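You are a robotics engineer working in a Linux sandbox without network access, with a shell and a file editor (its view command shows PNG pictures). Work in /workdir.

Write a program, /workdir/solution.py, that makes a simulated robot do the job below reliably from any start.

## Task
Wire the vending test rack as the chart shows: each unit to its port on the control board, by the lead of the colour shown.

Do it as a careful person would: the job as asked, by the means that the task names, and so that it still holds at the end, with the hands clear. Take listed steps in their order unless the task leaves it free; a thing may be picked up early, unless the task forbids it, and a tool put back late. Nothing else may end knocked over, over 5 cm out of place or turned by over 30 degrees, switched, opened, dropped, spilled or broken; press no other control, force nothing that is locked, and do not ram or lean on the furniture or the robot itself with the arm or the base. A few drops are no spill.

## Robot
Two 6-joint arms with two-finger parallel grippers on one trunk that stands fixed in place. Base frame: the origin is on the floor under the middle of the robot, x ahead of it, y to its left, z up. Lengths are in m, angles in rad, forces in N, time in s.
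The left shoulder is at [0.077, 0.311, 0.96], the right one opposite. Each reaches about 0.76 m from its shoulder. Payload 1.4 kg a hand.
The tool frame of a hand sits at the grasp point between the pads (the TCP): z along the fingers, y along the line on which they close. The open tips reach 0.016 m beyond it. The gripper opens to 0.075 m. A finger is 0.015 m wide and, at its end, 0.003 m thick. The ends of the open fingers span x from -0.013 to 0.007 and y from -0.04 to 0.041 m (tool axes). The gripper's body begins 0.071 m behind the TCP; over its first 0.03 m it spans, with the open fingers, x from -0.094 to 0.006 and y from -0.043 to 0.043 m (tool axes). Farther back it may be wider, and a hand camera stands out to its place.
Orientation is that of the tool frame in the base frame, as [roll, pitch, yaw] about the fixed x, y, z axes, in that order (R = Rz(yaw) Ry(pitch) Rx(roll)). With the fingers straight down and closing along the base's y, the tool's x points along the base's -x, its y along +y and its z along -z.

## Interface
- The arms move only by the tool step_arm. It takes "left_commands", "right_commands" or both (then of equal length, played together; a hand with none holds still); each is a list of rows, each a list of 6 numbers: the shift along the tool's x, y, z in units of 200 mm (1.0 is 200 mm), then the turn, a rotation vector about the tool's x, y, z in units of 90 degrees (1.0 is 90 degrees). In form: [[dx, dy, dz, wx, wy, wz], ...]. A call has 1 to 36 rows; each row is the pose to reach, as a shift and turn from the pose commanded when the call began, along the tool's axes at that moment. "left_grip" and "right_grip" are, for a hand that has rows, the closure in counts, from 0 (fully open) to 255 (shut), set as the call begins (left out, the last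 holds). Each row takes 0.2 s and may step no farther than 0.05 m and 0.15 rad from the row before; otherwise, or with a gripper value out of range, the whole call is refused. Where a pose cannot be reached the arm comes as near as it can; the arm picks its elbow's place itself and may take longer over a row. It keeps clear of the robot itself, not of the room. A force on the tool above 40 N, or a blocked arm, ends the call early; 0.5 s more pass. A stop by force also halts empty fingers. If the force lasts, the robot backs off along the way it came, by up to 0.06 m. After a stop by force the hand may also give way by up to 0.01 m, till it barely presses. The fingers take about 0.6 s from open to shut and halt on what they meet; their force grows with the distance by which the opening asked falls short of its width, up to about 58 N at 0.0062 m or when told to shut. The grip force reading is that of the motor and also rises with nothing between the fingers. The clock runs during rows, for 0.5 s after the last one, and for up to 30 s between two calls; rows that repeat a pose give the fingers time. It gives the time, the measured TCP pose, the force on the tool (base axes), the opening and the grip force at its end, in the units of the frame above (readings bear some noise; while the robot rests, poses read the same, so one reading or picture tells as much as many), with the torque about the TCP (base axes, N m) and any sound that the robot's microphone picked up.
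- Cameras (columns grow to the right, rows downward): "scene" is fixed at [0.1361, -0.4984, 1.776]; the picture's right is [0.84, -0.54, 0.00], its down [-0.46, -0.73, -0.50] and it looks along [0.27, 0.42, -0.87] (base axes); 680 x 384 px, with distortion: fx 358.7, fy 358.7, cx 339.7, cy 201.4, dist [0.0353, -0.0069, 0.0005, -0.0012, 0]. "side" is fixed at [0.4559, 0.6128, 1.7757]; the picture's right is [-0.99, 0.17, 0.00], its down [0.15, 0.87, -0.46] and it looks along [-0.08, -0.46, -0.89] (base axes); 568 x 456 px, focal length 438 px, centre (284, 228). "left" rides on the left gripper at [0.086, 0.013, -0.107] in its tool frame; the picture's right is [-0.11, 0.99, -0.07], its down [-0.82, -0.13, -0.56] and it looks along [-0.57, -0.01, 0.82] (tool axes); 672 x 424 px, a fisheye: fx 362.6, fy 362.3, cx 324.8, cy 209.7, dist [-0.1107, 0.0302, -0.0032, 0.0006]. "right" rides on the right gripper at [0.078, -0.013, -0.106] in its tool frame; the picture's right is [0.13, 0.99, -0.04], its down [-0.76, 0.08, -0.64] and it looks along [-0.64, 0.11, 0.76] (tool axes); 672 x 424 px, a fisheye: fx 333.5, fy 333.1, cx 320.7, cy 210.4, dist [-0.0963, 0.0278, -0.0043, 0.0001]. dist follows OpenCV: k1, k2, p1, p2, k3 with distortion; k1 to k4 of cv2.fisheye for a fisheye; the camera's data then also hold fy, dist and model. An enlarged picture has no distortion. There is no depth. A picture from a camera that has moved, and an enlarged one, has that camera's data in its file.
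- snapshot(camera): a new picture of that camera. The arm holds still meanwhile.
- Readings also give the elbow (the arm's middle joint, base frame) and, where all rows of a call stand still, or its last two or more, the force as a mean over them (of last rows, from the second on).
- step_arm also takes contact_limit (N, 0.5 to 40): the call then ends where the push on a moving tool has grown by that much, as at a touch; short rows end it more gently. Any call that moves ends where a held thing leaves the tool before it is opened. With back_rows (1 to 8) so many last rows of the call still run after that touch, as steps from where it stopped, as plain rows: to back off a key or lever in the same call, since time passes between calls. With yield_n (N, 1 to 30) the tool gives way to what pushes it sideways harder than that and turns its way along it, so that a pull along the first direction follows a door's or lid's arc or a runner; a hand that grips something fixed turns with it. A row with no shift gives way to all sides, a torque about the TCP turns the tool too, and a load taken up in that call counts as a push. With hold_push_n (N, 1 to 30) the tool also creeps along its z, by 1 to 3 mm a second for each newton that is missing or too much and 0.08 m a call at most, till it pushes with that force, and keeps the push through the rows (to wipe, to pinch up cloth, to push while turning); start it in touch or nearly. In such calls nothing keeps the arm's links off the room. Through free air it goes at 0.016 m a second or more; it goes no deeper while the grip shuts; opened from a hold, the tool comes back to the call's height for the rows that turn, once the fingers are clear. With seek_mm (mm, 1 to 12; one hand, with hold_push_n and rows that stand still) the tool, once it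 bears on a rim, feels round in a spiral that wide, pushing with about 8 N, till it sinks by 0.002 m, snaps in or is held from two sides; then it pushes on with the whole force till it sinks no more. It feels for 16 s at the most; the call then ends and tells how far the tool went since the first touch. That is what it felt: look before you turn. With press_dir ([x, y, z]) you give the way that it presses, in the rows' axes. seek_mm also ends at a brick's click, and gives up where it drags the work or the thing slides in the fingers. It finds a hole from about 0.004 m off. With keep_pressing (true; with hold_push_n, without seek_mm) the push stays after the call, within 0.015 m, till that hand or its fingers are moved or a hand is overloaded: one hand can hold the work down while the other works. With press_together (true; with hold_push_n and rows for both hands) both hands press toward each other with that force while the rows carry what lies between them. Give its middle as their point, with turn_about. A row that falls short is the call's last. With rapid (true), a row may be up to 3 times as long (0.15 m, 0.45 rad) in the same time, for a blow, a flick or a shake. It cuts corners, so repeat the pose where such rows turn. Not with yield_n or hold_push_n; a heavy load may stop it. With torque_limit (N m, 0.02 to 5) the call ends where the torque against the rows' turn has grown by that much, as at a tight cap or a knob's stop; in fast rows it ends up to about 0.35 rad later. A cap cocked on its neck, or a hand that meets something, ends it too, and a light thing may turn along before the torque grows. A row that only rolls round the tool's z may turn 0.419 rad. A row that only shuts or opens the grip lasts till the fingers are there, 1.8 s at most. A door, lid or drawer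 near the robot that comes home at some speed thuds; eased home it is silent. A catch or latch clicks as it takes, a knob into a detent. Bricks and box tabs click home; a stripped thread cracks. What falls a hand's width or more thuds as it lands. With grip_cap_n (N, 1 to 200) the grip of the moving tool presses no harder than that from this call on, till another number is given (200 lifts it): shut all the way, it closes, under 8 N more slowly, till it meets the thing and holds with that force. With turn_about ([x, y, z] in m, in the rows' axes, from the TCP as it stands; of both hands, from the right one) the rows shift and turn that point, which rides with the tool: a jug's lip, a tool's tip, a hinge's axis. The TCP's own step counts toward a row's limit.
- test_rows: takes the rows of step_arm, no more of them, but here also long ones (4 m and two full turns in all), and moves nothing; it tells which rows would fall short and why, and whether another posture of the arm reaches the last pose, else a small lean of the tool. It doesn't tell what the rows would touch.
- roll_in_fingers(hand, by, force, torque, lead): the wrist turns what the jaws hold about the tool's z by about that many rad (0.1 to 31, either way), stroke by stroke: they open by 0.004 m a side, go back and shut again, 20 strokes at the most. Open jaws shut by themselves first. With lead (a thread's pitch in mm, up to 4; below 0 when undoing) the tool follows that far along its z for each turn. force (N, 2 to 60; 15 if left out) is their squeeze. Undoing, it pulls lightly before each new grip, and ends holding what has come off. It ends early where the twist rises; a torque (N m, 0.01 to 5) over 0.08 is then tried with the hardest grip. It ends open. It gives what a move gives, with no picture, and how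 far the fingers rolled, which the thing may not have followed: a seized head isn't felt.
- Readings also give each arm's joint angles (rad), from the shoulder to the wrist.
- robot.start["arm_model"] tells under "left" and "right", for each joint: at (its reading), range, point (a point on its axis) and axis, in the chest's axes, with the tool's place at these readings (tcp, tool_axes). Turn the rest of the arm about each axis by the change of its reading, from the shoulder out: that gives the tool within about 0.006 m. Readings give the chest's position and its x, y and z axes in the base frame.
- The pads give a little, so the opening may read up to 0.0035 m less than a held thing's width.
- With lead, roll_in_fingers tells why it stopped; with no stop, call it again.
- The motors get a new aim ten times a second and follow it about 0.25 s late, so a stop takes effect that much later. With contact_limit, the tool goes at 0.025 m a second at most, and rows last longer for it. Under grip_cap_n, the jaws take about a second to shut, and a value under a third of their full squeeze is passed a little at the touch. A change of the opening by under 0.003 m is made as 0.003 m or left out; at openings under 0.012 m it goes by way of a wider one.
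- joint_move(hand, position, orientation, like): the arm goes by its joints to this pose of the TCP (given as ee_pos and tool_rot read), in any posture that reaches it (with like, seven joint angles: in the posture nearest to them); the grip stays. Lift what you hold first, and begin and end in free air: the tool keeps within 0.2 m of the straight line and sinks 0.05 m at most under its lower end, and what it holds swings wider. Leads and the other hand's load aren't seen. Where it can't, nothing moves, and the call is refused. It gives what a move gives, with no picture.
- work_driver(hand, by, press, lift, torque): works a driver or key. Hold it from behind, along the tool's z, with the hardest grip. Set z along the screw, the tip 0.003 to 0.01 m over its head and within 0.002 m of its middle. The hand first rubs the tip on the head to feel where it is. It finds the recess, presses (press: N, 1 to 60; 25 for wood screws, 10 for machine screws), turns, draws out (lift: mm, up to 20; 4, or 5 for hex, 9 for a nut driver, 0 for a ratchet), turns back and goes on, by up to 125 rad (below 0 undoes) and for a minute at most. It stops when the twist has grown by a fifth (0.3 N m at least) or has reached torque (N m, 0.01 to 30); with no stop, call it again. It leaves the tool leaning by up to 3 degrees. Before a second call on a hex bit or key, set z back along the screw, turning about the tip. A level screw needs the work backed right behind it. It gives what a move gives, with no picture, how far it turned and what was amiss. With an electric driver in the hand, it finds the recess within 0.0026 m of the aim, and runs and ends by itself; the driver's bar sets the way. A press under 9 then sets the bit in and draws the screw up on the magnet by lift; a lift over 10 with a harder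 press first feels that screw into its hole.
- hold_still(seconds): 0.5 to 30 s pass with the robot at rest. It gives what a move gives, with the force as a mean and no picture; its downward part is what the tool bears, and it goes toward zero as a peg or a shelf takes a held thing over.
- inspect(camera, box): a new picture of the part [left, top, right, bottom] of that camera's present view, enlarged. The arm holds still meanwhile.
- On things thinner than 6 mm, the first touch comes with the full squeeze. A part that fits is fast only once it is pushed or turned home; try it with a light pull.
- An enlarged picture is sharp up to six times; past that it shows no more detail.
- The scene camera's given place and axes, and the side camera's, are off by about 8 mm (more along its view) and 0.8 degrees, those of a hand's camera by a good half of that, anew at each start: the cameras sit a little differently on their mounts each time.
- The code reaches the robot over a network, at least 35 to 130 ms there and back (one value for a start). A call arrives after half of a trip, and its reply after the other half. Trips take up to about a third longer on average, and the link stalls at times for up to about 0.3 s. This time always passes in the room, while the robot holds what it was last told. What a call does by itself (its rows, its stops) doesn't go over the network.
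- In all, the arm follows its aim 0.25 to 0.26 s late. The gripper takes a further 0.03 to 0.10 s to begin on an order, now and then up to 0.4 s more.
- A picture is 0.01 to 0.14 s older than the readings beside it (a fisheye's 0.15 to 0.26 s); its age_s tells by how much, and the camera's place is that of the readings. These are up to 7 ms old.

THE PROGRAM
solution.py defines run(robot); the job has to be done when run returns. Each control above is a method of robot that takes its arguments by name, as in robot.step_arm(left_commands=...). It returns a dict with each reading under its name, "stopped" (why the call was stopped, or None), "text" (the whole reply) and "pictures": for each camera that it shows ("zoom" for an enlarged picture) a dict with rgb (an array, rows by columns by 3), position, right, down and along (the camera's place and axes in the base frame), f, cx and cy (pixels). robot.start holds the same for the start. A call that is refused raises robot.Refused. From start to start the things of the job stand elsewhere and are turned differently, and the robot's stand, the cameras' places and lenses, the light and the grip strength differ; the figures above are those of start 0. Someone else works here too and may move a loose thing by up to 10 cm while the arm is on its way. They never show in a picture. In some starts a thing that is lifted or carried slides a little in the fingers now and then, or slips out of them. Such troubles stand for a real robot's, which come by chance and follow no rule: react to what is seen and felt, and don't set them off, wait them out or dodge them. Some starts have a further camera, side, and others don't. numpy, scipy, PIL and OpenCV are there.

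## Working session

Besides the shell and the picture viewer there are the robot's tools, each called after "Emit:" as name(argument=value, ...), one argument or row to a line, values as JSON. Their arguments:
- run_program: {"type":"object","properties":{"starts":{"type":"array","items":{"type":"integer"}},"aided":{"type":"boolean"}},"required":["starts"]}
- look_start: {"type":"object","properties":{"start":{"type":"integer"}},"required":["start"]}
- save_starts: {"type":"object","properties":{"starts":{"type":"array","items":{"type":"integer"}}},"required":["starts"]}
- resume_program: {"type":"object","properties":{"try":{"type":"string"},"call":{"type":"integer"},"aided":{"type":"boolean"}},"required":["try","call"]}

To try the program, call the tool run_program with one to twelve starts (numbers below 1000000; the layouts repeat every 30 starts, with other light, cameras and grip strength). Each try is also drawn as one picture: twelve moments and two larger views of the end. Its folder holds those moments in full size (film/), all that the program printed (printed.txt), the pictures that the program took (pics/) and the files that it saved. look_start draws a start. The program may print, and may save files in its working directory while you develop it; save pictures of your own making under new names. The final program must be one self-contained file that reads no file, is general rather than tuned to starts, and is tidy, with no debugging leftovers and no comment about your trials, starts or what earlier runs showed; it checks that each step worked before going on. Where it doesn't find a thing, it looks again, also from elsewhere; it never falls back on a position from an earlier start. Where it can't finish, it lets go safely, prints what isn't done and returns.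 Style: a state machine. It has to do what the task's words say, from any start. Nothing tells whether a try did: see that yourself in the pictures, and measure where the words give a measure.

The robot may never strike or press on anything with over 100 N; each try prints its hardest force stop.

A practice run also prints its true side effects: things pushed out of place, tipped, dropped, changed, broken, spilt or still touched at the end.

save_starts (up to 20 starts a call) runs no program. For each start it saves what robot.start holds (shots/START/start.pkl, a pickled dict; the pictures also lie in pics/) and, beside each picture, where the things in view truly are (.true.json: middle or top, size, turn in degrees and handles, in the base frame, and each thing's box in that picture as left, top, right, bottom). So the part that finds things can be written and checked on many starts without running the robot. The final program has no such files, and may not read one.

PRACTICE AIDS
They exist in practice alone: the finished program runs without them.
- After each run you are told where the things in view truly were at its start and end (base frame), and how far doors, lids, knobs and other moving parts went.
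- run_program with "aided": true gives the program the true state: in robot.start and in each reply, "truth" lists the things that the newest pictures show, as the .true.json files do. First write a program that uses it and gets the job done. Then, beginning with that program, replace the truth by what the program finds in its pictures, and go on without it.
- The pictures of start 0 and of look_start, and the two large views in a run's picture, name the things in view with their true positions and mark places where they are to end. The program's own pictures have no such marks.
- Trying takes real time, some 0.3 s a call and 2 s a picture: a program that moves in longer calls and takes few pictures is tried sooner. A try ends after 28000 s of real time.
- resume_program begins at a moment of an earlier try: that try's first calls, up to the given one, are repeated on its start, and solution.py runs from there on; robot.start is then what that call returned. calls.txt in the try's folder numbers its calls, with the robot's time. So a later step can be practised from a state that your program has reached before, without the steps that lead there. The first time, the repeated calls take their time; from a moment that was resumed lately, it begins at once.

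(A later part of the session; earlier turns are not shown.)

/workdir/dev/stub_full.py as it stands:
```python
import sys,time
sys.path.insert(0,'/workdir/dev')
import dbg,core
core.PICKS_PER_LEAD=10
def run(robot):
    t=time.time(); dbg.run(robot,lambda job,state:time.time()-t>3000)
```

Emit:
run_program(
  starts=[337,338,339,340,341,342,343,344,345,346,347,348],
)

```text
start 337: the program ran to its end; ended at 562 s after 501 calls; force stops 0; side effects: none; picture: runs/058_start337/film.png
truly, at the start (base frame, m): yellow lead middle [0.611, 0.459, 0.752]; yellow plug middle [0.71, 0.415, 0.756], turned -133.0 degrees; yellow plug middle [0.662, 0.364, 0.756], turned -133.0 degrees; blue lead middle [0.365, 0.122, 0.752]; blue plug middle [0.447, 0.153, 0.756], turned -93.0 degrees; blue plug middle [0.444, 0.083, 0.756], turned -93.0 degrees; green lead middle [0.355, -0.004, 0.752]; green plug middle [0.441, 0.016, 0.756], turned -100.0 degrees; green plug middle [0.429, -0.053, 0.756], turned -100.0 degrees; white lead middle [0.414, -0.322, 0.752]; white plug middle [0.524, -0.351, 0.756], turned -123.0 degrees; white plug middle [0.486, -0.41, 0.756], turned -123.0 degrees; red lead middle [0.587, -0.501, 0.752]; red plug middle [0.705, -0.476, 0.756], turned -95.0 degrees; red plug middle [0.699, -0.546, 0.756], turned -95.0 degrees
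truly, at the end (base frame, m): yellow lead middle [0.416, 0.182, 0.772]; yellow plug middle [0.513, 0.272, 0.794], turned -94.0 degrees; yellow plug middle [0.492, 0.074, 0.794], turned -97.0 degrees; blue lead middle [0.42, 0.157, 0.784]; blue plug middle [0.504, 0.184, 0.794], turned -96.0 degrees; blue plug middle [0.497, 0.114, 0.794], turned -96.0 degrees; green lead middle [0.395, -0.075, 0.784]; green plug middle [0.478, -0.049, 0.794], turned -97.0 degrees; green plug middle [0.472, -0.118, 0.794], turned -96.0 degrees; white lead middle [0.385, -0.073, 0.771]; white plug middle [0.486, 0.033, 0.794], turned -96.0 degrees; white plug middle [0.46, -0.198, 0.794], turned -97.0 degrees; red lead middle [0.376, -0.129, 0.772]; red plug middle [0.481, -0.008, 0.794], turned -95.0 degrees; red plug middle [0.453, -0.271, 0.794], turned -96.0 degrees

start 338: the program ran to its end; ended at 834 s after 729 calls; force stops 0; side effects: none; picture: runs/058_start338/film.png
truly, at the start (base frame, m): yellow lead middle [0.696, 0.332, 0.739]; yellow plug middle [0.804, 0.328, 0.743], turned -111.0 degrees; yellow plug middle [0.779, 0.263, 0.743], turned -111.0 degrees; blue lead middle [0.425, 0.111, 0.739]; blue plug middle [0.507, 0.145, 0.743], turned -91.0 degrees; blue plug middle [0.506, 0.075, 0.743], turned -91.0 degrees; green lead middle [0.427, -0.12, 0.739]; green plug middle [0.509, -0.086, 0.743], turned -91.0 degrees; green plug middle [0.508, -0.156, 0.743], turned -91.0 degrees; white lead middle [0.683, -0.268, 0.739]; white plug middle [0.789, -0.227, 0.743], turned -87.0 degrees; white plug middle [0.793, -0.297, 0.743], turned -87.0 degrees; red lead middle [0.645, -0.521, 0.737]; red plug middle [0.748, -0.458, 0.743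], turned -75.0 degrees; red plug middle [0.766, -0.526, 0.743], turned -75.0 degrees
truly, at the end (base frame, m): yellow lead middle [0.46, 0.187, 0.757]; yellow plug middle [0.548, 0.286, 0.781], turned -91.0 degrees; yellow plug middle [0.543, 0.086, 0.781], turned -93.0 degrees; blue lead middle [0.464, 0.162, 0.771]; blue plug middle [0.546, 0.196, 0.781], turned -91.0 degrees; blue plug middle [0.544, 0.126, 0.781], turned -90.0 degrees; green lead middle [0.46, -0.071, 0.771]; green plug middle [0.541, -0.038, 0.781], turned -92.0 degrees; green plug middle [0.54, -0.108, 0.781], turned -91.0 degrees; white lead middle [0.454, -0.059, 0.76]; white plug middle [0.541, 0.044, 0.781], turned -91.0 degrees; white plug middle [0.536, -0.189, 0.781], turned -91.0 degrees; red lead middle [0.446, -0.126, 0.758]; red plug middle [0.54, 0.003, 0.781], turned -91.0 degrees; red plug middle [0.535, -0.261, 0.781], turned -91.0 degrees

start 339: the program ran to its end; ended at 624 s after 569 calls; force stops 0; side effects: none; picture: runs/058_start339/film.png
truly, at the start (base frame, m): yellow lead middle [0.587, 0.338, 0.745]; yellow plug middle [0.693, 0.318, 0.749], turned -120.0 degrees; yellow plug middle [0.658, 0.257, 0.749], turned -120.0 degrees; blue lead middle [0.357, 0.109, 0.745]; blue plug middle [0.443, 0.129, 0.749], turned -100.0 degrees; blue plug middle [0.431, 0.06, 0.749], turned -100.0 degrees; green lead middle [0.343, -0.187, 0.745]; green plug middle [0.405, -0.124, 0.749], turned -68.0 degrees; green plug middle [0.431, -0.189, 0.749], turned -68.0 degrees; white lead middle [0.527, -0.396, 0.745]; white plug middle [0.635, -0.354, 0.749], turned -79.0 degrees; white plug middle [0.632, -0.409, 0.749], turned -82.0 degrees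; red lead middle [0.534, -0.489, 0.745]; red plug middle [0.653, -0.487, 0.749], turned -101.0 degrees; red plug middle [0.637, -0.553, 0.749], turned -106.0 degrees
truly, at the end (base frame, m): yellow lead middle [0.403, 0.165, 0.762]; yellow plug middle [0.491, 0.27, 0.787], turned -91.0 degrees; yellow plug middle [0.485, 0.069, 0.787], turned -92.0 degrees; blue lead middle [0.406, 0.147, 0.777]; blue plug middle [0.487, 0.18, 0.787], turned -92.0 degrees; blue plug middle [0.486, 0.11, 0.787], turned -91.0 degrees; green lead middle [0.399, -0.086, 0.777]; green plug middle [0.48, -0.054, 0.787], turned -92.0 degrees; green plug middle [0.479, -0.124, 0.787], turned -92.0 degrees; white lead middle [0.389, -0.085, 0.763]; white plug middle [0.482, 0.028, 0.787], turned -90.0 degrees; white plug middle [0.475, -0.204, 0.787], turned -93.0 degrees; red lead middle [0.384, -0.141, 0.765]; red plug middle [0.481, -0.013, 0.787], turned -91.0 degrees; red plug middle [0.471, -0.277, 0.787], turned -92.0 degrees

start 340: the program ran to its end; ended at 725 s after 645 calls; force stops 0; side effects: none; picture: runs/058_start340/film.png
truly, at the start (base frame, m): yellow lead middle [0.559, 0.531, 0.734]; yellow plug middle [0.666, 0.54, 0.738], turned -104.0 degrees; yellow plug middle [0.649, 0.473, 0.738], turned -104.0 degrees; blue lead middle [0.375, 0.258, 0.734]; blue plug middle [0.454, 0.296, 0.738], turned -87.0 degrees; blue plug middle [0.457, 0.227, 0.738], turned -87.0 degrees; green lead middle [0.394, 0.031, 0.734]; green plug middle [0.473, 0.07, 0.738], turned -87.0 degrees; green plug middle [0.478, 0.0, 0.738], turned -87.0 degrees; white lead middle [0.678, -0.189, 0.734]; white plug middle [0.782, -0.145, 0.738], turned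 -85.0 degrees; white plug middle [0.788, -0.215, 0.738], turned -85.0 degrees; red lead middle [0.684, -0.397, 0.732]; red plug middle [0.778, -0.322, 0.738], turned -68.0 degrees; red plug middle [0.804, -0.387, 0.738], turned -68.0 degrees; vending test rack middle [0.567, 0.135, 0.794], turned -85.0 degrees
truly, at the end (base frame, m): yellow lead middle [0.405, 0.288, 0.753]; yellow plug middle [0.483, 0.395, 0.776], turned -83.0 degrees; yellow plug middle [0.501, 0.196, 0.776], turned -86.0 degrees; blue lead middle [0.414, 0.264, 0.765]; blue plug middle [0.491, 0.306, 0.776], turned -85.0 degrees; blue plug middle [0.498, 0.236, 0.776], turned -85.0 degrees; green lead middle [0.435, 0.031, 0.765]; green plug middle [0.512, 0.073, 0.776], turned -85.0 degrees; green plug middle [0.519, 0.003, 0.776], turned -85.0 degrees; white lead middle [0.425, 0.037, 0.751]; white plug middle [0.503, 0.154, 0.776], turned -83.0 degrees; white plug middle [0.524, -0.077, 0.776], turned -85.0 degrees; red lead middle [0.427, -0.026, 0.753]; red plug middle [0.507, 0.113, 0.776], turned -84.0 degrees; red plug middle [0.53, -0.149, 0.776], turned -85.0 degrees

start 341: the program ran to its end; ended at 675 s after 620 calls; force stops 0; side effects: none; picture: runs/058_start341/film.png
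truly, at the start (base frame, m): yellow lead middle [0.599, 0.348, 0.741]; yellow plug middle [0.68, 0.347, 0.746], turned -91.0 degrees; yellow plug middle [0.679, 0.277, 0.746], turned -91.0 degrees; blue lead middle [0.36, 0.035, 0.742]; blue plug middle [0.439, 0.074, 0.746], turned -87.0 degrees; blue plug middle [0.442, 0.004, 0.746], turned -87.0 degrees; green lead middle [0.356, -0.13, 0.742]; green plug middle [0.438, -0.097, 0.746], turned -91.0 degrees; green plug middle [0.437, -0.167, 0.746], turned -91.0 degrees; white lead middle [0.631, -0.279, 0.741]; white plug middle [0.745, -0.282, 0.746], turned -109.0 degrees; white plug middle [0.721, -0.348, 0.746], turned -110.0 degrees; red lead middle [0.614, -0.535, 0.74]; red plug middle [0.698, -0.448, 0.746], turned -61.0 degrees; red plug middle [0.732, -0.509, 0.746], turned -61.0 degrees
truly, at the end (base frame, m): yellow lead middle [0.44, 0.198, 0.769]; yellow plug middle [0.523, 0.276, 0.784], turned -93.0 degrees; yellow plug middle [0.505, 0.077, 0.783], turned -97.0 degrees; blue lead middle [0.433, 0.16, 0.768]; blue plug middle [0.515, 0.187, 0.783], turned -95.0 degrees; blue plug middle [0.509, 0.118, 0.783], turned -96.0 degrees; green lead middle [0.411, -0.073, 0.773]; green plug middle [0.494, -0.046, 0.783], turned -96.0 degrees; green plug middle [0.488, -0.116, 0.783], turned -95.0 degrees; white lead middle [0.402, -0.07, 0.76]; white plug middle [0.5, 0.036, 0.783], turned -94.0 degrees; white plug middle [0.479, -0.196, 0.783], turned -96.0 degrees; red lead middle [0.394, -0.127, 0.76]; red plug middle [0.496, -0.005, 0.783], turned -94.0 degrees; red plug middle [0.473, -0.268, 0.784], turned -95.0 degrees

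start 342: the program ran to its end; ended at 591 s after 547 calls; force stops 0; side effects: none; picture: runs/058_start342/film.png
truly, at the start (base frame, m): yellow lead middle [0.462, 0.461, 0.739]; yellow plug middle [0.563, 0.499, 0.743], turned -89.0 degrees; yellow plug middle [0.565, 0.429, 0.743], turned -89.0 degrees; blue lead middle [0.304, 0.174, 0.739]; blue plug middle [0.38, 0.218, 0.743], turned -83.0 degrees; blue plug middle [0.389, 0.148, 0.743], turned -83.0 degrees; green lead middle [0.31, -0.045, 0.739]; green plug middle [0.389, -0.005, 0.743], turned -87.0 degrees; green plug middle [0.393, -0.075, 0.743], turned -87.0 degrees; white lead middle [0.561, -0.24, 0.739]; white plug middle [0.645, -0.157, 0.743], turned -99.0 degrees; white plug middle [0.634, -0.226, 0.743], turned -99.0 degrees; red lead middle [0.59, -0.416, 0.739]; red plug middle [0.699, -0.365, 0.743], turned -82.0 degrees; red plug middle [0.71, -0.434, 0.743], turned -82.0 degrees; vending test rack middle [0.494, 0.082, 0.799], turned -86.0 degrees
truly, at the end (base frame, m): yellow lead middle [0.335, 0.241, 0.758]; yellow plug middle [0.416, 0.345, 0.781], turned -86.0 degrees; yellow plug middle [0.428, 0.145, 0.781], turned -89.0 degrees; blue lead middle [0.343, 0.215, 0.771]; blue plug middle [0.421, 0.255, 0.781], turned -86.0 degrees; blue plug middle [0.426, 0.185, 0.781], turned -86.0 degrees; green lead middle [0.361, -0.019, 0.761]; green plug middle [0.436, 0.021, 0.781], turned -86.0 degrees; green plug middle [0.441, -0.048, 0.781], turned -86.0 degrees; white lead middle [0.357, -0.033, 0.761]; white plug middle [0.429, 0.103, 0.781], turned -86.0 degrees; white plug middle [0.444, -0.129, 0.781], turned -88.0 degrees; red lead middle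 [0.348, -0.073, 0.759]; red plug middle [0.432, 0.062, 0.781], turned -86.0 degrees; red plug middle [0.449, -0.201, 0.781], turned -86.0 degrees

start 343: the program ran to its end; ended at 670 s after 605 calls; force stops 0; side effects: none; picture: runs/058_start343/film.png
truly, at the start (base frame, m): yellow lead middle [0.63, 0.371, 0.739]; yellow plug middle [0.724, 0.424, 0.744], turned -80.0 degrees; yellow plug middle [0.736, 0.355, 0.744], turned -80.0 degrees; blue lead middle [0.33, 0.099, 0.74]; blue plug middle [0.411, 0.135, 0.744], turned -90.0 degrees; blue plug middle [0.411, 0.065, 0.744], turned -90.0 degrees; green lead middle [0.335, -0.109, 0.74]; green plug middle [0.416, -0.073, 0.744], turned -89.0 degrees; green plug middle [0.417, -0.143, 0.744], turned -89.0 degrees; white lead middle [0.548, -0.301, 0.739]; white plug middle [0.659, -0.275, 0.744], turned -95.0 degrees; white plug middle [0.653, -0.345, 0.744], turned -95.0 degrees; red lead middle [0.638, -0.484, 0.739]; red plug middle [0.719, -0.395, 0.744], turned -59.0 degrees; red plug middle [0.755, -0.454, 0.744], turned -59.0 degrees
truly, at the end (base frame, m): yellow lead middle [0.389, 0.207, 0.759]; yellow plug middle [0.476, 0.306, 0.781], turned -89.0 degrees; yellow plug middle [0.475, 0.106, 0.782], turned -92.0 degrees; blue lead middle [0.395, 0.182, 0.771]; blue plug middle [0.476, 0.217, 0.781], turned -90.0 degrees; blue plug middle [0.475, 0.147, 0.781], turned -90.0 degrees; green lead middle [0.394, -0.052, 0.771]; green plug middle [0.475, -0.017, 0.781], turned -91.0 degrees; green plug middle [0.475, -0.087, 0.781], turned -90.0 degrees; white lead middle [0.386, -0.049, 0.757]; white plug middle [0.474, 0.064, 0.782], turned -89.0 degrees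; white plug middle [0.473, -0.168, 0.781], turned -92.0 degrees; red lead middle [0.379, -0.107, 0.761]; red plug middle [0.473, 0.023, 0.782], turned -90.0 degrees; red plug middle [0.471, -0.24, 0.782], turned -90.0 degrees

start 344: the program ran to its end; ended at 763 s after 692 calls; force stops 0; side effects: none; picture: runs/058_start344/film.png
truly, at the start (base frame, m): yellow lead middle [0.502, 0.372, 0.736]; yellow plug middle [0.577, 0.45, 0.74], turned -62.0 degrees; yellow plug middle [0.609, 0.388, 0.74], turned -62.0 degrees; blue lead middle [0.328, 0.125, 0.735]; blue plug middle [0.408, 0.161, 0.74], turned -89.0 degrees; blue plug middle [0.409, 0.091, 0.74], turned -89.0 degrees; green lead middle [0.329, -0.066, 0.735]; green plug middle [0.409, -0.027, 0.74], turned -87.0 degrees; green plug middle [0.412, -0.097, 0.74], turned -87.0 degrees; white lead middle [0.618, -0.308, 0.735]; white plug middle [0.731, -0.302, 0.74], turned -105.0 degrees; white plug middle [0.713, -0.369, 0.74], turned -105.0 degrees; red lead middle [0.556, -0.517, 0.726]; red plug middle [0.65, -0.446, 0.739], turned -68.0 degrees; red plug middle [0.677, -0.51, 0.74], turned -68.0 degrees; vending test rack middle [0.521, 0.016, 0.795], turned -92.0 degrees
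truly, at the end (base frame, m): yellow lead middle [0.38, 0.181, 0.757]; yellow plug middle [0.468, 0.284, 0.777], turned -91.0 degrees; yellow plug middle [0.461, 0.084, 0.777], turned -94.0 degrees; blue lead middle [0.383, 0.162, 0.767]; blue plug middle [0.464, 0.195, 0.777], turned -92.0 degrees; blue plug middle [0.463, 0.125, 0.777], turned -92.0 degrees; green lead middle [0.375, -0.071, 0.767]; green plug middle [0.457, -0.039, 0.777], turned -92.0 degrees; green plug middle [0.455, -0.109, 0.777], turned -92.0 degrees; white lead middle [0.366, -0.069, 0.754]; white plug middle [0.458, 0.043, 0.777], turned -91.0 degrees; white plug middle [0.45, -0.19, 0.777], turned -93.0 degrees; red lead middle [0.36, -0.126, 0.756]; red plug middle [0.457, 0.002, 0.777], turned -91.0 degrees; red plug middle [0.448, -0.262, 0.778], turned -92.0 degrees

start 345: the program ran to its end; ended at 604 s after 547 calls; force stops 0; side effects: none; picture: runs/058_start345/film.png
truly, at the start (base frame, m): yellow lead middle [0.562, 0.346, 0.733]; yellow plug middle [0.628, 0.431, 0.737], turned -57.0 degrees; yellow plug middle [0.666, 0.373, 0.737], turned -57.0 degrees; blue lead middle [0.312, 0.168, 0.733]; blue plug middle [0.398, 0.189, 0.737], turned -100.0 degrees; blue plug middle [0.386, 0.12, 0.737], turned -100.0 degrees; green lead middle [0.331, -0.028, 0.733]; green plug middle [0.419, -0.023, 0.737], turned -110.0 degrees; green plug middle [0.396, -0.089, 0.737], turned -110.0 degrees; white lead middle [0.627, -0.281, 0.735]; white plug middle [0.73, -0.312, 0.737], turned -98.0 degrees; red lead middle [0.594, -0.343, 0.733]; red plug middle [0.713, -0.364, 0.737], turned -117.0 degrees; red plug middle [0.682, -0.427, 0.737],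 turned -117.0 degrees; vending test rack middle [0.521, 0.058, 0.793], turned -83.0 degrees; wiring chart middle [0.704, 0.046, 0.863], turned -86.0 degrees
truly, at the end (base frame, m): yellow lead middle [0.355, 0.203, 0.752]; yellow plug middle [0.428, 0.315, 0.775], turned -82.0 degrees; yellow plug middle [0.452, 0.116, 0.775], turned -85.0 degrees; blue lead middle [0.364, 0.181, 0.765]; blue plug middle [0.439, 0.226, 0.775], turned -83.0 degrees; blue plug middle [0.448, 0.156, 0.775], turned -83.0 degrees; green lead middle [0.392, -0.051, 0.765]; green plug middle [0.468, -0.006, 0.775], turned -83.0 degrees; green plug middle [0.477, -0.076, 0.775], turned -83.0 degrees; white lead middle [0.384, -0.056, 0.751]; white plug middle [0.456, 0.074, 0.775], turned -81.0 degrees; white plug middle [0.485, -0.156, 0.775], turned -84.0 degrees; red lead middle [0.386, -0.108, 0.753]; red plug middle [0.461, 0.034, 0.775], turned -82.0 degrees; red plug middle [0.494, -0.228, 0.775], turned -83.0 degrees

start 346: the program ran to its end; ended at 585 s after 527 calls; force stops 0; side effects: none; picture: runs/058_start346/film.png
truly, at the start (base frame, m): yellow lead middle [0.501, 0.358, 0.746]; yellow plug middle [0.6, 0.404, 0.751], turned -84.0 degrees; yellow plug middle [0.607, 0.334, 0.751], turned -84.0 degrees; blue lead middle [0.338, 0.074, 0.747]; blue plug middle [0.422, 0.102, 0.751], turned -95.0 degrees; blue plug middle [0.416, 0.032, 0.751], turned -95.0 degrees; green lead middle [0.321, -0.118, 0.747]; green plug middle [0.404, -0.085, 0.751], turned -92.0 degrees; green plug middle [0.402, -0.155, 0.751], turned -92.0 degrees; white lead middle [0.567, -0.352, 0.746]; white plug middle [0.67, -0.304, 0.751], turned -83.0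 degrees; white plug middle [0.679, -0.373, 0.751], turned -83.0 degrees; red lead middle [0.569, -0.536, 0.746]; red plug middle [0.686, -0.503, 0.751], turned -91.0 degrees; red plug middle [0.684, -0.573, 0.751], turned -91.0 degrees; vending test rack middle [0.515, -0.018, 0.806], turned -96.0 degrees
truly, at the end (base frame, m): yellow lead middle [0.383, 0.164, 0.766]; yellow plug middle [0.481, 0.254, 0.788], turned -93.0 degrees; yellow plug middle [0.46, 0.055, 0.788], turned -98.0 degrees; blue lead middle [0.389, 0.138, 0.778]; blue plug middle [0.472, 0.165, 0.788], turned -96.0 degrees; blue plug middle [0.465, 0.095, 0.788], turned -96.0 degrees; green lead middle [0.365, -0.094, 0.778]; green plug middle [0.448, -0.068, 0.788], turned -96.0 degrees; green plug middle [0.441, -0.138, 0.788], turned -96.0 degrees; white lead middle [0.355, -0.092, 0.763]; white plug middle [0.455, 0.014, 0.789], turned -95.0 degrees; white plug middle [0.43, -0.217, 0.788], turned -97.0 degrees; red lead middle [0.345, -0.148, 0.767]; red plug middle [0.451, -0.027, 0.789], turned -95.0 degrees; red plug middle [0.423, -0.29, 0.789], turned -96.0 degrees

start 347: the program ran to its end; ended at 599 s after 535 calls; force stops 0; side effects: none; picture: runs/058_start347/film.png
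truly, at the start (base frame, m): yellow lead middle [0.489, 0.336, 0.744]; yellow plug middle [0.589, 0.376, 0.748], turned -87.0 degrees; yellow plug middle [0.593, 0.306, 0.748], turned -87.0 degrees; blue lead middle [0.38, 0.121, 0.744]; blue plug middle [0.467, 0.135, 0.748], turned -104.0 degrees; blue plug middle [0.45, 0.067, 0.748], turned -104.0 degrees; green lead middle [0.343, -0.187, 0.744]; green plug middle [0.428, -0.161, 0.748], turned -97.0 degrees; green plug middle [0.42, -0.231, 0.748], turned -97.0 degrees; white lead middle [0.609, -0.44, 0.744]; white plug middle [0.686, -0.356, 0.748], turned -61.0 degrees; white plug middle [0.72, -0.418, 0.748], turned -61.0 degrees; red lead middle [0.52, -0.539, 0.744]; red plug middle [0.64, -0.527, 0.748], turned -101.0 degrees; red plug middle [0.627, -0.595, 0.748], turned -101.0 degrees
truly, at the end (base frame, m): yellow lead middle [0.424, 0.125, 0.764]; yellow plug middle [0.515, 0.221, 0.786], turned -90.0 degrees; yellow plug middle [0.507, 0.021, 0.786], turned -94.0 degrees; blue lead middle [0.429, 0.098, 0.776]; blue plug middle [0.511, 0.131, 0.786], turned -91.0 degrees; blue plug middle [0.508, 0.061, 0.786], turned -91.0 degrees; green lead middle [0.421, -0.134, 0.776]; green plug middle [0.503, -0.102, 0.786], turned -92.0 degrees; green plug middle [0.5, -0.172, 0.786], turned -92.0 degrees; white lead middle [0.411, -0.133, 0.762]; white plug middle [0.504, -0.021, 0.786], turned -91.0 degrees; white plug middle [0.495, -0.253, 0.786], turned -93.0 degrees; red lead middle [0.405, -0.189, 0.764]; red plug middle [0.503, -0.061, 0.786], turned -92.0 degrees; red plug middle [0.492, -0.325, 0.786], turned -92.0 degrees

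start 348: the program ran to its end; ended at 564 s after 515 calls; force stops 0; side effects: none; picture: runs/058_start348/film.png
truly, at the start (base frame, m): yellow lead middle [0.607, 0.38, 0.743]; yellow plug middle [0.702, 0.402, 0.747], turned -84.0 degrees; yellow plug middle [0.71, 0.333, 0.747], turned -84.0 degrees; blue lead middle [0.37, 0.15, 0.743]; blue plug middle [0.454, 0.175, 0.747], turned -97.0 degrees; blue plug middle [0.446, 0.106, 0.747], turned -97.0 degrees; green lead middle [0.34, -0.096, 0.743]; green plug middle [0.422, -0.063, 0.747], turned -91.0 degrees; green plug middle [0.42, -0.133, 0.747], turned -91.0 degrees; white lead middle [0.497, -0.342, 0.743]; white plug middle [0.61, -0.326, 0.747], turned -100.0 degrees; white plug middle [0.597, -0.395, 0.747], turned -100.0 degrees; red lead middle [0.569, -0.485, 0.742]; red plug middle [0.675, -0.427, 0.747], turned -78.0 degrees; red plug middle [0.689, -0.496, 0.747], turned -78.0 degrees
truly, at the end (base frame, m): yellow lead middle [0.424, 0.238, 0.763]; yellow plug middle [0.521, 0.315, 0.785], turned -97.0 degrees; yellow plug middle [0.492, 0.117, 0.785], turned -100.0 degrees; blue lead middle [0.423, 0.203, 0.774]; blue plug middle [0.508, 0.226, 0.785], turned -98.0 degrees; blue plug middle [0.498, 0.157, 0.785], turned -98.0 degrees; green lead middle [0.389, -0.028, 0.774]; green plug middle [0.474, -0.005, 0.785], turned -99.0 degrees; green plug middle [0.463, -0.074, 0.785], turned -99.0 degrees; white lead middle [0.379, -0.025, 0.761]; white plug middle [0.484, 0.076, 0.785], turned -98.0 degrees; white plug middle [0.45, -0.154, 0.785], turned -100.0 degrees; red lead middle [0.368, -0.08, 0.762]; red plug middle [0.478, 0.036, 0.785], turned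 -98.0 degrees; red plug middle [0.439, -0.225, 0.785], turned -99.0 degrees
```

```bash
cd /workdir && cp solution.py dev/fallback_058.py && for d in runs/058_*; do echo $d $(wc -c < $d/printed.txt); cat $d/printed.txt; done; ls runs/058_start341; head -5 runs/058_start341/calls.txt
```

```text
runs/058_start337 0
runs/058_start338 0
runs/058_start339 0
runs/058_start340 0
runs/058_start341 0
runs/058_start342 0
runs/058_start343 0
runs/058_start344 0
runs/058_start345 0
runs/058_start346 0
runs/058_start347 0
runs/058_start348 0
calls.txt
film
film.png
pics
printed.txt
solution.py
1 1.6 s step_arm
2 4.2 s step_arm
3 4.2 s inspect
4 6.1 s step_arm
5 6.1 s inspect
```

View /workdir/runs/058_start341/film.png

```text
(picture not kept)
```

```bash
cd /workdir && sed -i '/PICKS_PER_LEAD/d' dev/stub_full.py && cp dev/stub_full.py solution.py && cat solution.py
```

```text
import sys,time
sys.path.insert(0,'/workdir/dev')
import dbg,core
def run(robot):
    t=time.time(); dbg.run(robot,lambda job,state:time.time()-t>3000)
```

Emit:
run_program(
  starts=[349,350,351,352,353,354,355,356,357,358,359,360],
  aided=true,
)

```text
start 349: the program ran to its end; ended at 670 s after 573 calls; force stops 0; side effects: none; picture: runs/059_start349/film.png
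truly, at the start (base frame, m): yellow lead middle [0.694, 0.481, 0.748]; yellow plug middle [0.8, 0.46, 0.752], turned -120.0 degrees; yellow plug middle [0.765, 0.399, 0.752], turned -120.0 degrees; blue lead middle [0.398, 0.138, 0.748]; blue plug middle [0.481, 0.169, 0.752], turned -93.0 degrees; blue plug middle [0.477, 0.099, 0.752], turned -93.0 degrees; green lead middle [0.381, -0.017, 0.748]; green plug middle [0.452, 0.036, 0.752], turned -76.0 degrees; green plug middle [0.469, -0.032, 0.752], turned -76.0 degrees; white lead middle [0.503, -0.365, 0.748]; white plug middle [0.586, -0.288, 0.752], turned -65.0 degrees; white plug middle [0.615, -0.351, 0.752], turned -65.0 degrees; red lead middle [0.64, -0.453, 0.748]; red plug middle [0.761, -0.451, 0.752], turned -106.0 degrees; red plug middle [0.742, -0.518, 0.752], turned -106.0 degrees
truly, at the end (base frame, m): yellow lead middle [0.446, 0.243, 0.768]; yellow plug middle [0.541, 0.335, 0.79], turned -92.0 degrees; yellow plug middle [0.525, 0.136, 0.79], turned -97.0 degrees; blue lead middle [0.451, 0.217, 0.78]; blue plug middle [0.534, 0.246, 0.79], turned -95.0 degrees; blue plug middle [0.528, 0.176, 0.79], turned -94.0 degrees; green lead middle [0.432, -0.016, 0.78]; green plug middle [0.516, 0.013, 0.79], turned -95.0 degrees; green plug middle [0.51, -0.057, 0.79], turned -94.0 degrees; white lead middle [0.423, -0.014, 0.767]; white plug middle [0.521, 0.094, 0.79], turned -94.0 degrees; white plug middle [0.503, -0.137, 0.79], turned -96.0 degrees; red lead middle [0.415, -0.071, 0.769]; red plug middle [0.517, 0.053, 0.79], turned -94.0 degrees; red plug middle [0.497, -0.21, 0.791], turned -94.0 degrees

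start 350: the program ran to its end; ended at 735 s after 637 calls; force stops 0; side effects: none; picture: runs/059_start350/film.png
truly, at the start (base frame, m): yellow lead middle [0.611, 0.506, 0.752]; yellow plug middle [0.675, 0.573, 0.756], turned -45.0 degrees; yellow plug middle [0.724, 0.523, 0.756], turned -45.0 degrees; blue lead middle [0.356, 0.207, 0.752]; blue plug middle [0.435, 0.247, 0.756], turned -87.0 degrees; blue plug middle [0.438, 0.177, 0.756], turned -87.0 degrees; green lead middle [0.372, 0.013, 0.752]; green plug middle [0.458, 0.036, 0.756], turned -99.0 degrees; green plug middle [0.447, -0.033, 0.756], turned -99.0 degrees; white lead middle [0.632, -0.184, 0.752]; white plug middle [0.741, -0.133, 0.756], turned -96.0 degrees; white plug middle [0.733, -0.202, 0.756], turned -96.0 degrees; red lead middle [0.621, -0.34, 0.751]; red plug middle [0.737, -0.306, 0.756], turned -91.0 degrees; red plug middle [0.736, -0.376, 0.756], turned -91.0 degrees; vending test rack middle [0.556, 0.155, 0.811], turned -87.0 degrees
truly, at the end (base frame, m): yellow lead middle [0.401, 0.325, 0.771]; yellow plug middle [0.481, 0.418, 0.794], turned -86.0 degrees; yellow plug middle [0.49, 0.218, 0.794], turned -89.0 degrees; blue lead middle [0.407, 0.289, 0.783]; blue plug middle [0.485, 0.329, 0.794], turned -87.0 degrees; blue plug middle [0.489, 0.259, 0.794], turned -87.0 degrees; green lead middle [0.418, 0.056, 0.783]; green plug middle [0.497, 0.095, 0.794], turned -87.0 degrees; green plug middle [0.501, 0.025, 0.794], turned -87.0 degrees; white lead middle [0.41, 0.048, 0.771]; white plug middle [0.491, 0.176, 0.793], turned -86.0 degrees; white plug middle [0.503, -0.056, 0.794], turned -88.0 degrees; red lead middle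 [0.408, 0.0, 0.772]; red plug middle [0.493, 0.135, 0.794], turned -86.0 degrees; red plug middle [0.507, -0.128, 0.794], turned -87.0 degrees; vending test rack middle [0.556, 0.155, 0.811], turned -87.0 degrees

start 351: the program ran to its end; ended at 645 s after 565 calls; force stops 0; side effects: none; picture: runs/059_start351/film.png
truly, at the start (base frame, m): yellow lead middle [0.577, 0.395, 0.737]; yellow plug middle [0.677, 0.434, 0.741], turned -88.0 degrees; yellow plug middle [0.68, 0.364, 0.741], turned -88.0 degrees; blue lead middle [0.373, 0.077, 0.737]; blue plug middle [0.457, 0.106, 0.741], turned -94.0 degrees; blue plug middle [0.451, 0.036, 0.741], turned -94.0 degrees; green lead middle [0.379, -0.048, 0.737]; green plug middle [0.463, -0.019, 0.741], turned -94.0 degrees; green plug middle [0.457, -0.089, 0.741], turned -94.0 degrees; white lead middle [0.623, -0.291, 0.737]; white plug middle [0.737, -0.253, 0.741], turned -103.0 degrees; white plug middle [0.72, -0.321, 0.741], turned -103.0 degrees; red lead middle [0.645, -0.505, 0.728]; red plug middle [0.706, -0.402, 0.741], turned -47.0 degrees; red plug middle [0.754, -0.453, 0.741], turned -47.0 degrees
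truly, at the end (base frame, m): yellow lead middle [0.407, 0.199, 0.753]; yellow plug middle [0.48, 0.307, 0.779], turned -84.0 degrees; yellow plug middle [0.499, 0.108, 0.779], turned -86.0 degrees; blue lead middle [0.412, 0.176, 0.768]; blue plug middle [0.489, 0.218, 0.779], turned -85.0 degrees; blue plug middle [0.495, 0.148, 0.779], turned -85.0 degrees; green lead middle [0.433, -0.058, 0.768]; green plug middle [0.51, -0.015, 0.779], turned -85.0 degrees; green plug middle [0.517, -0.085, 0.779], turned -84.0 degrees; white lead middle [0.427, -0.066, 0.756]; white plug middle [0.501, 0.066, 0.779], turned -84.0 degrees; white plug middle [0.523, -0.165, 0.779], turned -86.0 degrees; red lead middle [0.426, -0.114, 0.756]; red plug middle [0.505, 0.026, 0.779], turned -84.0 degrees; red plug middle [0.53, -0.237, 0.779], turned -84.0 degrees

start 352: the program ran to its end; ended at 658 s after 575 calls; force stops 0; side effects: none; picture: runs/059_start352/film.png
truly, at the start (base frame, m): yellow lead middle [0.624, 0.243, 0.744]; yellow plug middle [0.683, 0.241, 0.748], turned -68.0 degrees; yellow plug middle [0.71, 0.176, 0.748], turned -68.0 degrees; blue lead middle [0.358, 0.069, 0.744]; blue plug middle [0.445, 0.088, 0.748], turned -101.0 degrees; blue plug middle [0.432, 0.02, 0.748], turned -101.0 degrees; green lead middle [0.337, -0.135, 0.744]; green plug middle [0.422, -0.109, 0.748], turned -96.0 degrees; green plug middle [0.414, -0.179, 0.748], turned -96.0 degrees; white lead middle [0.523, -0.426, 0.744]; white plug middle [0.624, -0.367, 0.748], turned -93.0 degrees; white plug middle [0.62, -0.437, 0.748], turned -93.0 degrees; red lead middle [0.588, -0.512, 0.744]; red plug middle [0.708, -0.526, 0.748], turned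 -114.0 degrees; red plug middle [0.68, -0.59, 0.748], turned -114.0 degrees
truly, at the end (base frame, m): yellow lead middle [0.425, 0.095, 0.8]; yellow plug middle [0.484, -0.001, 0.786], turned -92.0 degrees; yellow plug middle [0.495, 0.201, 0.786], turned 86.0 degrees; blue lead middle [0.407, 0.079, 0.776]; blue plug middle [0.489, 0.111, 0.786], turned -93.0 degrees; blue plug middle [0.486, 0.04, 0.786], turned -92.0 degrees; green lead middle [0.396, -0.154, 0.776]; green plug middle [0.478, -0.123, 0.786], turned -94.0 degrees; green plug middle [0.475, -0.193, 0.786], turned -93.0 degrees; white lead middle [0.392, -0.165, 0.764]; white plug middle [0.481, -0.042, 0.786], turned -92.0 degrees; white plug middle [0.469, -0.274, 0.786], turned -94.0 degrees; red lead middle [0.38, -0.208, 0.763]; red plug middle [0.478, -0.083, 0.786], turned -92.0 degrees; red plug middle [0.465, -0.346, 0.786], turned -93.0 degrees

start 353: the program ran to its end; ended at 683 s after 573 calls; force stops 0; side effects: none; picture: runs/059_start353/film.png
truly, at the start (base frame, m): yellow lead middle [0.556, 0.321, 0.745]; yellow plug middle [0.629, 0.372, 0.749], turned -53.0 degrees; yellow plug middle [0.671, 0.316, 0.749], turned -53.0 degrees; blue lead middle [0.367, 0.07, 0.745]; blue plug middle [0.445, 0.111, 0.749], turned -86.0 degrees; blue plug middle [0.45, 0.042, 0.749], turned -85.0 degrees; green lead middle [0.382, -0.145, 0.745]; green plug middle [0.459, -0.102, 0.749], turned -84.0 degrees; green plug middle [0.467, -0.171, 0.749], turned -84.0 degrees; white lead middle [0.662, -0.331, 0.745]; white plug middle [0.764, -0.266, 0.749], turned -102.0 degrees; white plug middle [0.749, -0.334, 0.749], turned -102.0 degrees; red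 lead middle [0.681, -0.505, 0.745]; red plug middle [0.785, -0.444, 0.749], turned -77.0 degrees; red plug middle [0.802, -0.512, 0.749], turned -77.0 degrees; vending test rack middle [0.567, -0.021, 0.804], turned -89.0 degrees
truly, at the end (base frame, m): yellow lead middle [0.418, 0.156, 0.764]; yellow plug middle [0.5, 0.244, 0.787], turned -87.0 degrees; yellow plug middle [0.504, 0.045, 0.787], turned -91.0 degrees; blue lead middle [0.422, 0.117, 0.776]; blue plug middle [0.501, 0.155, 0.787], turned -88.0 degrees; blue plug middle [0.503, 0.085, 0.787], turned -88.0 degrees; green lead middle [0.426, -0.114, 0.776]; green plug middle [0.506, -0.079, 0.787], turned -90.0 degrees; green plug middle [0.508, -0.149, 0.787], turned -89.0 degrees; white lead middle [0.421, -0.127, 0.764]; white plug middle [0.503, 0.003, 0.787], turned -88.0 degrees; white plug middle [0.507, -0.23, 0.787], turned -90.0 degrees; red lead middle [0.414, -0.17, 0.764]; red plug middle [0.504, -0.038, 0.787], turned -88.0 degrees; red plug middle [0.508, -0.302, 0.787], turned -89.0 degrees

start 354: the program ran to its end; ended at 651 s after 573 calls; force stops 0; side effects: none; picture: runs/059_start354/film.png
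truly, at the start (base frame, m): yellow lead middle [0.535, 0.379, 0.745]; yellow plug middle [0.605, 0.462, 0.749], turned -59.0 degrees; yellow plug middle [0.641, 0.402, 0.749], turned -59.0 degrees; blue lead middle [0.333, 0.138, 0.745]; blue plug middle [0.405, 0.19, 0.749], turned -78.0 degrees; blue plug middle [0.419, 0.121, 0.749], turned -78.0 degrees; green lead middle [0.34, -0.069, 0.745]; green plug middle [0.426, -0.046, 0.749], turned -99.0 degrees; green plug middle [0.416, -0.115, 0.749], turned -99.0 degrees; white lead middle [0.607, -0.353, 0.746]; white plug middle [0.706, -0.292, 0.749], turned -77.0 degrees; white plug middle [0.716, -0.358, 0.749], turned -73.0 degrees; red lead middle [0.628, -0.439, 0.746]; red plug middle [0.748, -0.437, 0.749], turned -105.0 degrees; red plug middle [0.73, -0.504, 0.749], turned -105.0 degrees
truly, at the end (base frame, m): yellow lead middle [0.386, 0.194, 0.761]; yellow plug middle [0.459, 0.305, 0.787], turned -83.0 degrees; yellow plug middle [0.478, 0.106, 0.787], turned -86.0 degrees; blue lead middle [0.392, 0.173, 0.776]; blue plug middle [0.468, 0.216, 0.787], turned -84.0 degrees; blue plug middle [0.475, 0.147, 0.787], turned -84.0 degrees; green lead middle [0.414, -0.059, 0.776]; green plug middle [0.491, -0.016, 0.787], turned -85.0 degrees; green plug middle [0.498, -0.086, 0.787], turned -85.0 degrees; white lead middle [0.404, -0.06, 0.763]; white plug middle [0.482, 0.064, 0.787], turned -83.0 degrees; white plug middle [0.504, -0.167, 0.787], turned -85.0 degrees; red lead middle [0.407, -0.116, 0.764]; red plug middle [0.485, 0.024, 0.787], turned -83.0 degrees; red plug middle [0.512, -0.239, 0.787], turned -84.0 degrees

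start 355: the program ran to its end; ended at 565 s after 514 calls; force stops 0; side effects: none; picture: runs/059_start355/film.png
truly, at the start (base frame, m): yellow lead middle [0.44, 0.402, 0.744]; yellow plug middle [0.544, 0.431, 0.748], turned -93.0 degrees; yellow plug middle [0.54, 0.361, 0.748], turned -93.0 degrees; blue lead middle [0.338, 0.12, 0.744]; blue plug middle [0.418, 0.159, 0.748], turned -88.0 degrees; blue plug middle [0.421, 0.089, 0.748], turned -88.0 degrees; green lead middle [0.335, -0.043, 0.744]; green plug middle [0.42, -0.016, 0.748], turned -96.0 degrees; green plug middle [0.413, -0.085, 0.748], turned -96.0 degrees; white lead middle [0.592, -0.217, 0.766]; white plug middle [0.667, -0.25, 0.748], turned -109.0 degrees; white plug middle [0.643, -0.315, 0.748], turned -110.0 degrees; red lead middle [0.568, -0.452, 0.744]; red plug middle [0.688, -0.454, 0.748], turned -108.0 degrees; red plug middle [0.666, -0.521, 0.748], turned -108.0 degrees
truly, at the end (base frame, m): yellow lead middle [0.376, 0.173, 0.763]; yellow plug middle [0.461, 0.274, 0.786], turned -88.0 degrees; yellow plug middle [0.465, 0.074, 0.786], turned -90.0 degrees; blue lead middle [0.382, 0.148, 0.776]; blue plug middle [0.462, 0.185, 0.786], turned -89.0 degrees; blue plug middle [0.463, 0.115, 0.786], turned -89.0 degrees; green lead middle [0.388, -0.087, 0.774]; green plug middle [0.467, -0.049, 0.786], turned -89.0 degrees; green plug middle [0.469, -0.119, 0.786], turned -88.0 degrees; white lead middle [0.379, -0.079, 0.766]; white plug middle [0.464, 0.032, 0.786], turned -87.0 degrees; white plug middle [0.469, -0.2, 0.786], turned -89.0 degrees; red lead middle [0.374, -0.136, 0.769]; red plug middle [0.465, -0.008, 0.786],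 turned -88.0 degrees; red plug middle [0.47, -0.272, 0.786], turned -89.0 degrees

start 356: the program ran to its end; ended at 684 s after 622 calls; force stops 0; side effects: none; picture: runs/059_start356/film.png
truly, at the start (base frame, m): yellow lead middle [0.626, 0.194, 0.752]; yellow plug middle [0.713, 0.258, 0.756], turned -73.0 degrees; yellow plug middle [0.734, 0.191, 0.756], turned -73.0 degrees; blue lead middle [0.354, 0.032, 0.752]; blue plug middle [0.427, 0.081, 0.756], turned -80.0 degrees; blue plug middle [0.44, 0.012, 0.756], turned -80.0 degrees; green lead middle [0.334, -0.171, 0.752]; green plug middle [0.412, -0.128, 0.756], turned -85.0 degrees; green plug middle [0.418, -0.198, 0.756], turned -85.0 degrees; white lead middle [0.553, -0.396, 0.752]; white plug middle [0.672, -0.394, 0.756], turned -118.0 degrees; white plug middle [0.639, -0.456, 0.756], turned -118.0 degrees; red lead middle [0.587, -0.488, 0.752]; red plug middle [0.712, -0.485, 0.756], turned -112.0 degrees; red plug middle [0.685, -0.55, 0.756], turned -112.0 degrees
truly, at the end (base frame, m): yellow lead middle [0.4, 0.12, 0.77]; yellow plug middle [0.488, 0.223, 0.794], turned -92.0 degrees; yellow plug middle [0.481, 0.022, 0.794], turned -93.0 degrees; blue lead middle [0.403, 0.1, 0.784]; blue plug middle [0.485, 0.133, 0.794], turned -92.0 degrees; blue plug middle [0.483, 0.063, 0.794], turned -92.0 degrees; green lead middle [0.396, -0.133, 0.784]; green plug middle [0.477, -0.101, 0.794], turned -92.0 degrees; green plug middle [0.475, -0.171, 0.794], turned -92.0 degrees; white lead middle [0.386, -0.138, 0.771]; white plug middle [0.478, -0.019, 0.794], turned -91.0 degrees; white plug middle [0.47, -0.251, 0.794], turned -93.0 degrees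; red lead middle [0.38, -0.193, 0.773]; red plug middle [0.476, -0.06, 0.794], turned -91.0 degrees; red plug middle [0.468, -0.324, 0.794], turned -92.0 degrees

start 357: the program ran to its end; ended at 567 s after 514 calls; force stops 0; side effects: none; picture: runs/059_start357/film.png
truly, at the start (base frame, m): yellow lead middle [0.565, 0.415, 0.737]; yellow plug middle [0.668, 0.448, 0.741], turned -91.0 degrees; yellow plug middle [0.667, 0.378, 0.741], turned -91.0 degrees; blue lead middle [0.325, 0.135, 0.737]; blue plug middle [0.414, 0.135, 0.741], turned -113.0 degrees; blue plug middle [0.386, 0.071, 0.741], turned -113.0 degrees; green lead middle [0.3, -0.075, 0.737]; green plug middle [0.388, -0.078, 0.741], turned -115.0 degrees; green plug middle [0.358, -0.141, 0.741], turned -115.0 degrees; white lead middle [0.355, -0.293, 0.737]; white plug middle [0.465, -0.321, 0.741], turned -122.0 degrees; white plug middle [0.428, -0.38, 0.741], turned -122.0 degrees; red lead middle [0.45, -0.43, 0.737]; red plug middle [0.566, -0.396, 0.741], turned -90.0 degrees; red plug middle [0.566, -0.466, 0.741], turned -90.0 degrees; vending test rack middle [0.516, 0.047, 0.797], turned -91.0 degrees
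truly, at the end (base frame, m): yellow lead middle [0.369, 0.216, 0.757]; yellow plug middle [0.458, 0.314, 0.779], turned -89.0 degrees; yellow plug middle [0.454, 0.114, 0.779], turned -93.0 degrees; blue lead middle [0.375, 0.19, 0.769]; blue plug middle [0.456, 0.224, 0.779], turned -91.0 degrees; blue plug middle [0.455, 0.154, 0.779], turned -90.0 degrees; green lead middle [0.372, -0.043, 0.769]; green plug middle [0.453, -0.01, 0.779], turned -91.0 degrees; green plug middle [0.452, -0.079, 0.779], turned -91.0 degrees; white lead middle [0.363, -0.042, 0.755]; white plug middle [0.453, 0.072, 0.779], turned -90.0 degrees; white plug middle [0.449, -0.16, 0.779], turned -92.0 degrees; red lead middle [0.358, -0.099, 0.757]; red plug middle [0.452, 0.031, 0.779], turned -90.0 degrees; red plug middle [0.448, -0.232, 0.78], turned -91.0 degrees

start 358: the program ran to its end; ended at 618 s after 568 calls; force stops 0; side effects: none; picture: runs/059_start358/film.png
truly, at the start (base frame, m): yellow lead middle [0.633, 0.381, 0.751]; yellow plug middle [0.716, 0.45, 0.756], turned -69.0 degrees; yellow plug middle [0.741, 0.384, 0.756], turned -69.0 degrees; blue lead middle [0.331, 0.204, 0.752]; blue plug middle [0.415, 0.232, 0.756], turned -95.0 degrees; blue plug middle [0.409, 0.162, 0.756], turned -95.0 degrees; green lead middle [0.331, 0.024, 0.752]; green plug middle [0.404, 0.074, 0.756], turned -79.0 degrees; green plug middle [0.417, 0.005, 0.756], turned -79.0 degrees; white lead middle [0.55, -0.329, 0.752]; white plug middle [0.643, -0.262, 0.756], turned -71.0 degrees; white plug middle [0.662, -0.329, 0.756], turned -72.0 degrees; red lead middle [0.582, -0.411, 0.753]; red plug middle [0.701, -0.407, 0.756], turned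 -101.0 degrees; red plug middle [0.686, -0.474, 0.756], turned -106.0 degrees
truly, at the end (base frame, m): yellow lead middle [0.373, 0.266, 0.771]; yellow plug middle [0.463, 0.366, 0.793], turned -90.0 degrees; yellow plug middle [0.457, 0.166, 0.793], turned -93.0 degrees; blue lead middle [0.379, 0.244, 0.783]; blue plug middle [0.46, 0.277, 0.793], turned -92.0 degrees; blue plug middle [0.458, 0.206, 0.793], turned -91.0 degrees; green lead middle [0.371, 0.01, 0.784]; green plug middle [0.453, 0.043, 0.793], turned -92.0 degrees; green plug middle [0.45, -0.027, 0.793], turned -92.0 degrees; white lead middle [0.361, 0.012, 0.769]; white plug middle [0.454, 0.124, 0.793], turned -91.0 degrees; white plug middle [0.445, -0.108, 0.793], turned -93.0 degrees; red lead middle [0.38, -0.047, 0.783]; red plug middle [0.452, 0.083, 0.793], turned 89.0 degrees; red plug middle [0.444, -0.18, 0.794], turned 88.0 degrees

start 359: the program ran to its end; ended at 615 s after 536 calls; force stops 0; side effects: none; picture: runs/059_start359/film.png
truly, at the start (base frame, m): yellow lead middle [0.655, 0.146, 0.739]; yellow plug middle [0.72, 0.233, 0.743], turned -55.0 degrees; yellow plug middle [0.759, 0.175, 0.743], turned -55.0 degrees; blue lead middle [0.406, 0.049, 0.739]; blue plug middle [0.486, 0.087, 0.743], turned -88.0 degrees; blue plug middle [0.488, 0.017, 0.743], turned -88.0 degrees; green lead middle [0.387, -0.231, 0.739]; green plug middle [0.463, -0.185, 0.743], turned -82.0 degrees; green plug middle [0.473, -0.255, 0.743], turned -82.0 degrees; white lead middle [0.639, -0.412, 0.739]; white plug middle [0.74, -0.345, 0.743], turned -98.0 degrees; white plug middle [0.73, -0.415, 0.743], turned -99.0 degrees; red lead middle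 [0.661, -0.611, 0.738]; red plug middle [0.744, -0.524, 0.743], turned -60.0 degrees; red plug middle [0.778, -0.585, 0.743], turned -60.0 degrees; vending test rack middle [0.583, -0.08, 0.799], turned -89.0 degrees
truly, at the end (base frame, m): yellow lead middle [0.655, 0.146, 0.739]; yellow plug middle [0.72, 0.233, 0.743], turned -55.0 degrees; yellow plug middle [0.759, 0.175, 0.743], turned -55.0 degrees; blue lead middle [0.443, 0.061, 0.771]; blue plug middle [0.524, 0.097, 0.782], turned -89.0 degrees; blue plug middle [0.524, 0.027, 0.782], turned -89.0 degrees; green lead middle [0.444, -0.172, 0.771]; green plug middle [0.525, -0.137, 0.781], turned -90.0 degrees; green plug middle [0.525, -0.207, 0.781], turned -90.0 degrees; white lead middle [0.441, -0.185, 0.759]; white plug middle [0.523, -0.055, 0.781], turned -89.0 degrees; white plug middle [0.524, -0.288, 0.781], turned -90.0 degrees; red lead middle [0.432, -0.228, 0.759]; red plug middle [0.523, -0.097, 0.781], turned -89.0 degrees; red plug middle [0.525, -0.36, 0.781], turned -89.0 degrees

start 360: the program ran to its end; ended at 673 s after 636 calls; force stops 0; side effects: none; picture: runs/059_start360/film.png
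truly, at the start (base frame, m): yellow lead middle [0.387, 0.415, 0.743]; yellow plug middle [0.453, 0.5, 0.747], turned -57.0 degrees; yellow plug middle [0.491, 0.442, 0.747], turned -57.0 degrees; blue lead middle [0.314, 0.175, 0.743]; blue plug middle [0.396, 0.21, 0.747], turned -90.0 degrees; blue plug middle [0.395, 0.14, 0.747], turned -90.0 degrees; green lead middle [0.325, -0.036, 0.743]; green plug middle [0.404, 0.004, 0.747], turned -86.0 degrees; green plug middle [0.409, -0.066, 0.747], turned -86.0 degrees; white lead middle [0.61, -0.132, 0.742]; white plug middle [0.723, -0.141, 0.747], turned -113.0 degrees; white plug middle [0.696, -0.205, 0.747], turned -113.0 degrees; red lead middle [0.594, -0.445, 0.74]; red plug middle [0.688, -0.37, 0.747], turned -68.0 degrees; red plug middle [0.715, -0.435, 0.747], turned -68.0 degrees
truly, at the end (base frame, m): yellow lead middle [0.343, 0.235, 0.762]; yellow plug middle [0.425, 0.339, 0.785], turned -85.0 degrees; yellow plug middle [0.434, 0.139, 0.785], turned -89.0 degrees; blue lead middle [0.351, 0.211, 0.774]; blue plug middle [0.43, 0.25, 0.785], turned -87.0 degrees; blue plug middle [0.432, 0.18, 0.785], turned -87.0 degrees; green lead middle [0.363, -0.023, 0.774]; green plug middle [0.442, 0.016, 0.785], turned -87.0 degrees; green plug middle [0.445, -0.054, 0.785], turned -87.0 degrees; white lead middle [0.354, -0.015, 0.763]; white plug middle [0.436, 0.098, 0.785], turned -86.0 degrees; white plug middle [0.447, -0.135, 0.785], turned -87.0 degrees; red lead middle [0.353, -0.079, 0.761]; red plug middle [0.438, 0.057, 0.785], turned -87.0 degrees; red plug middle [0.451, -0.207, 0.785], turned -87.0 degrees
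```

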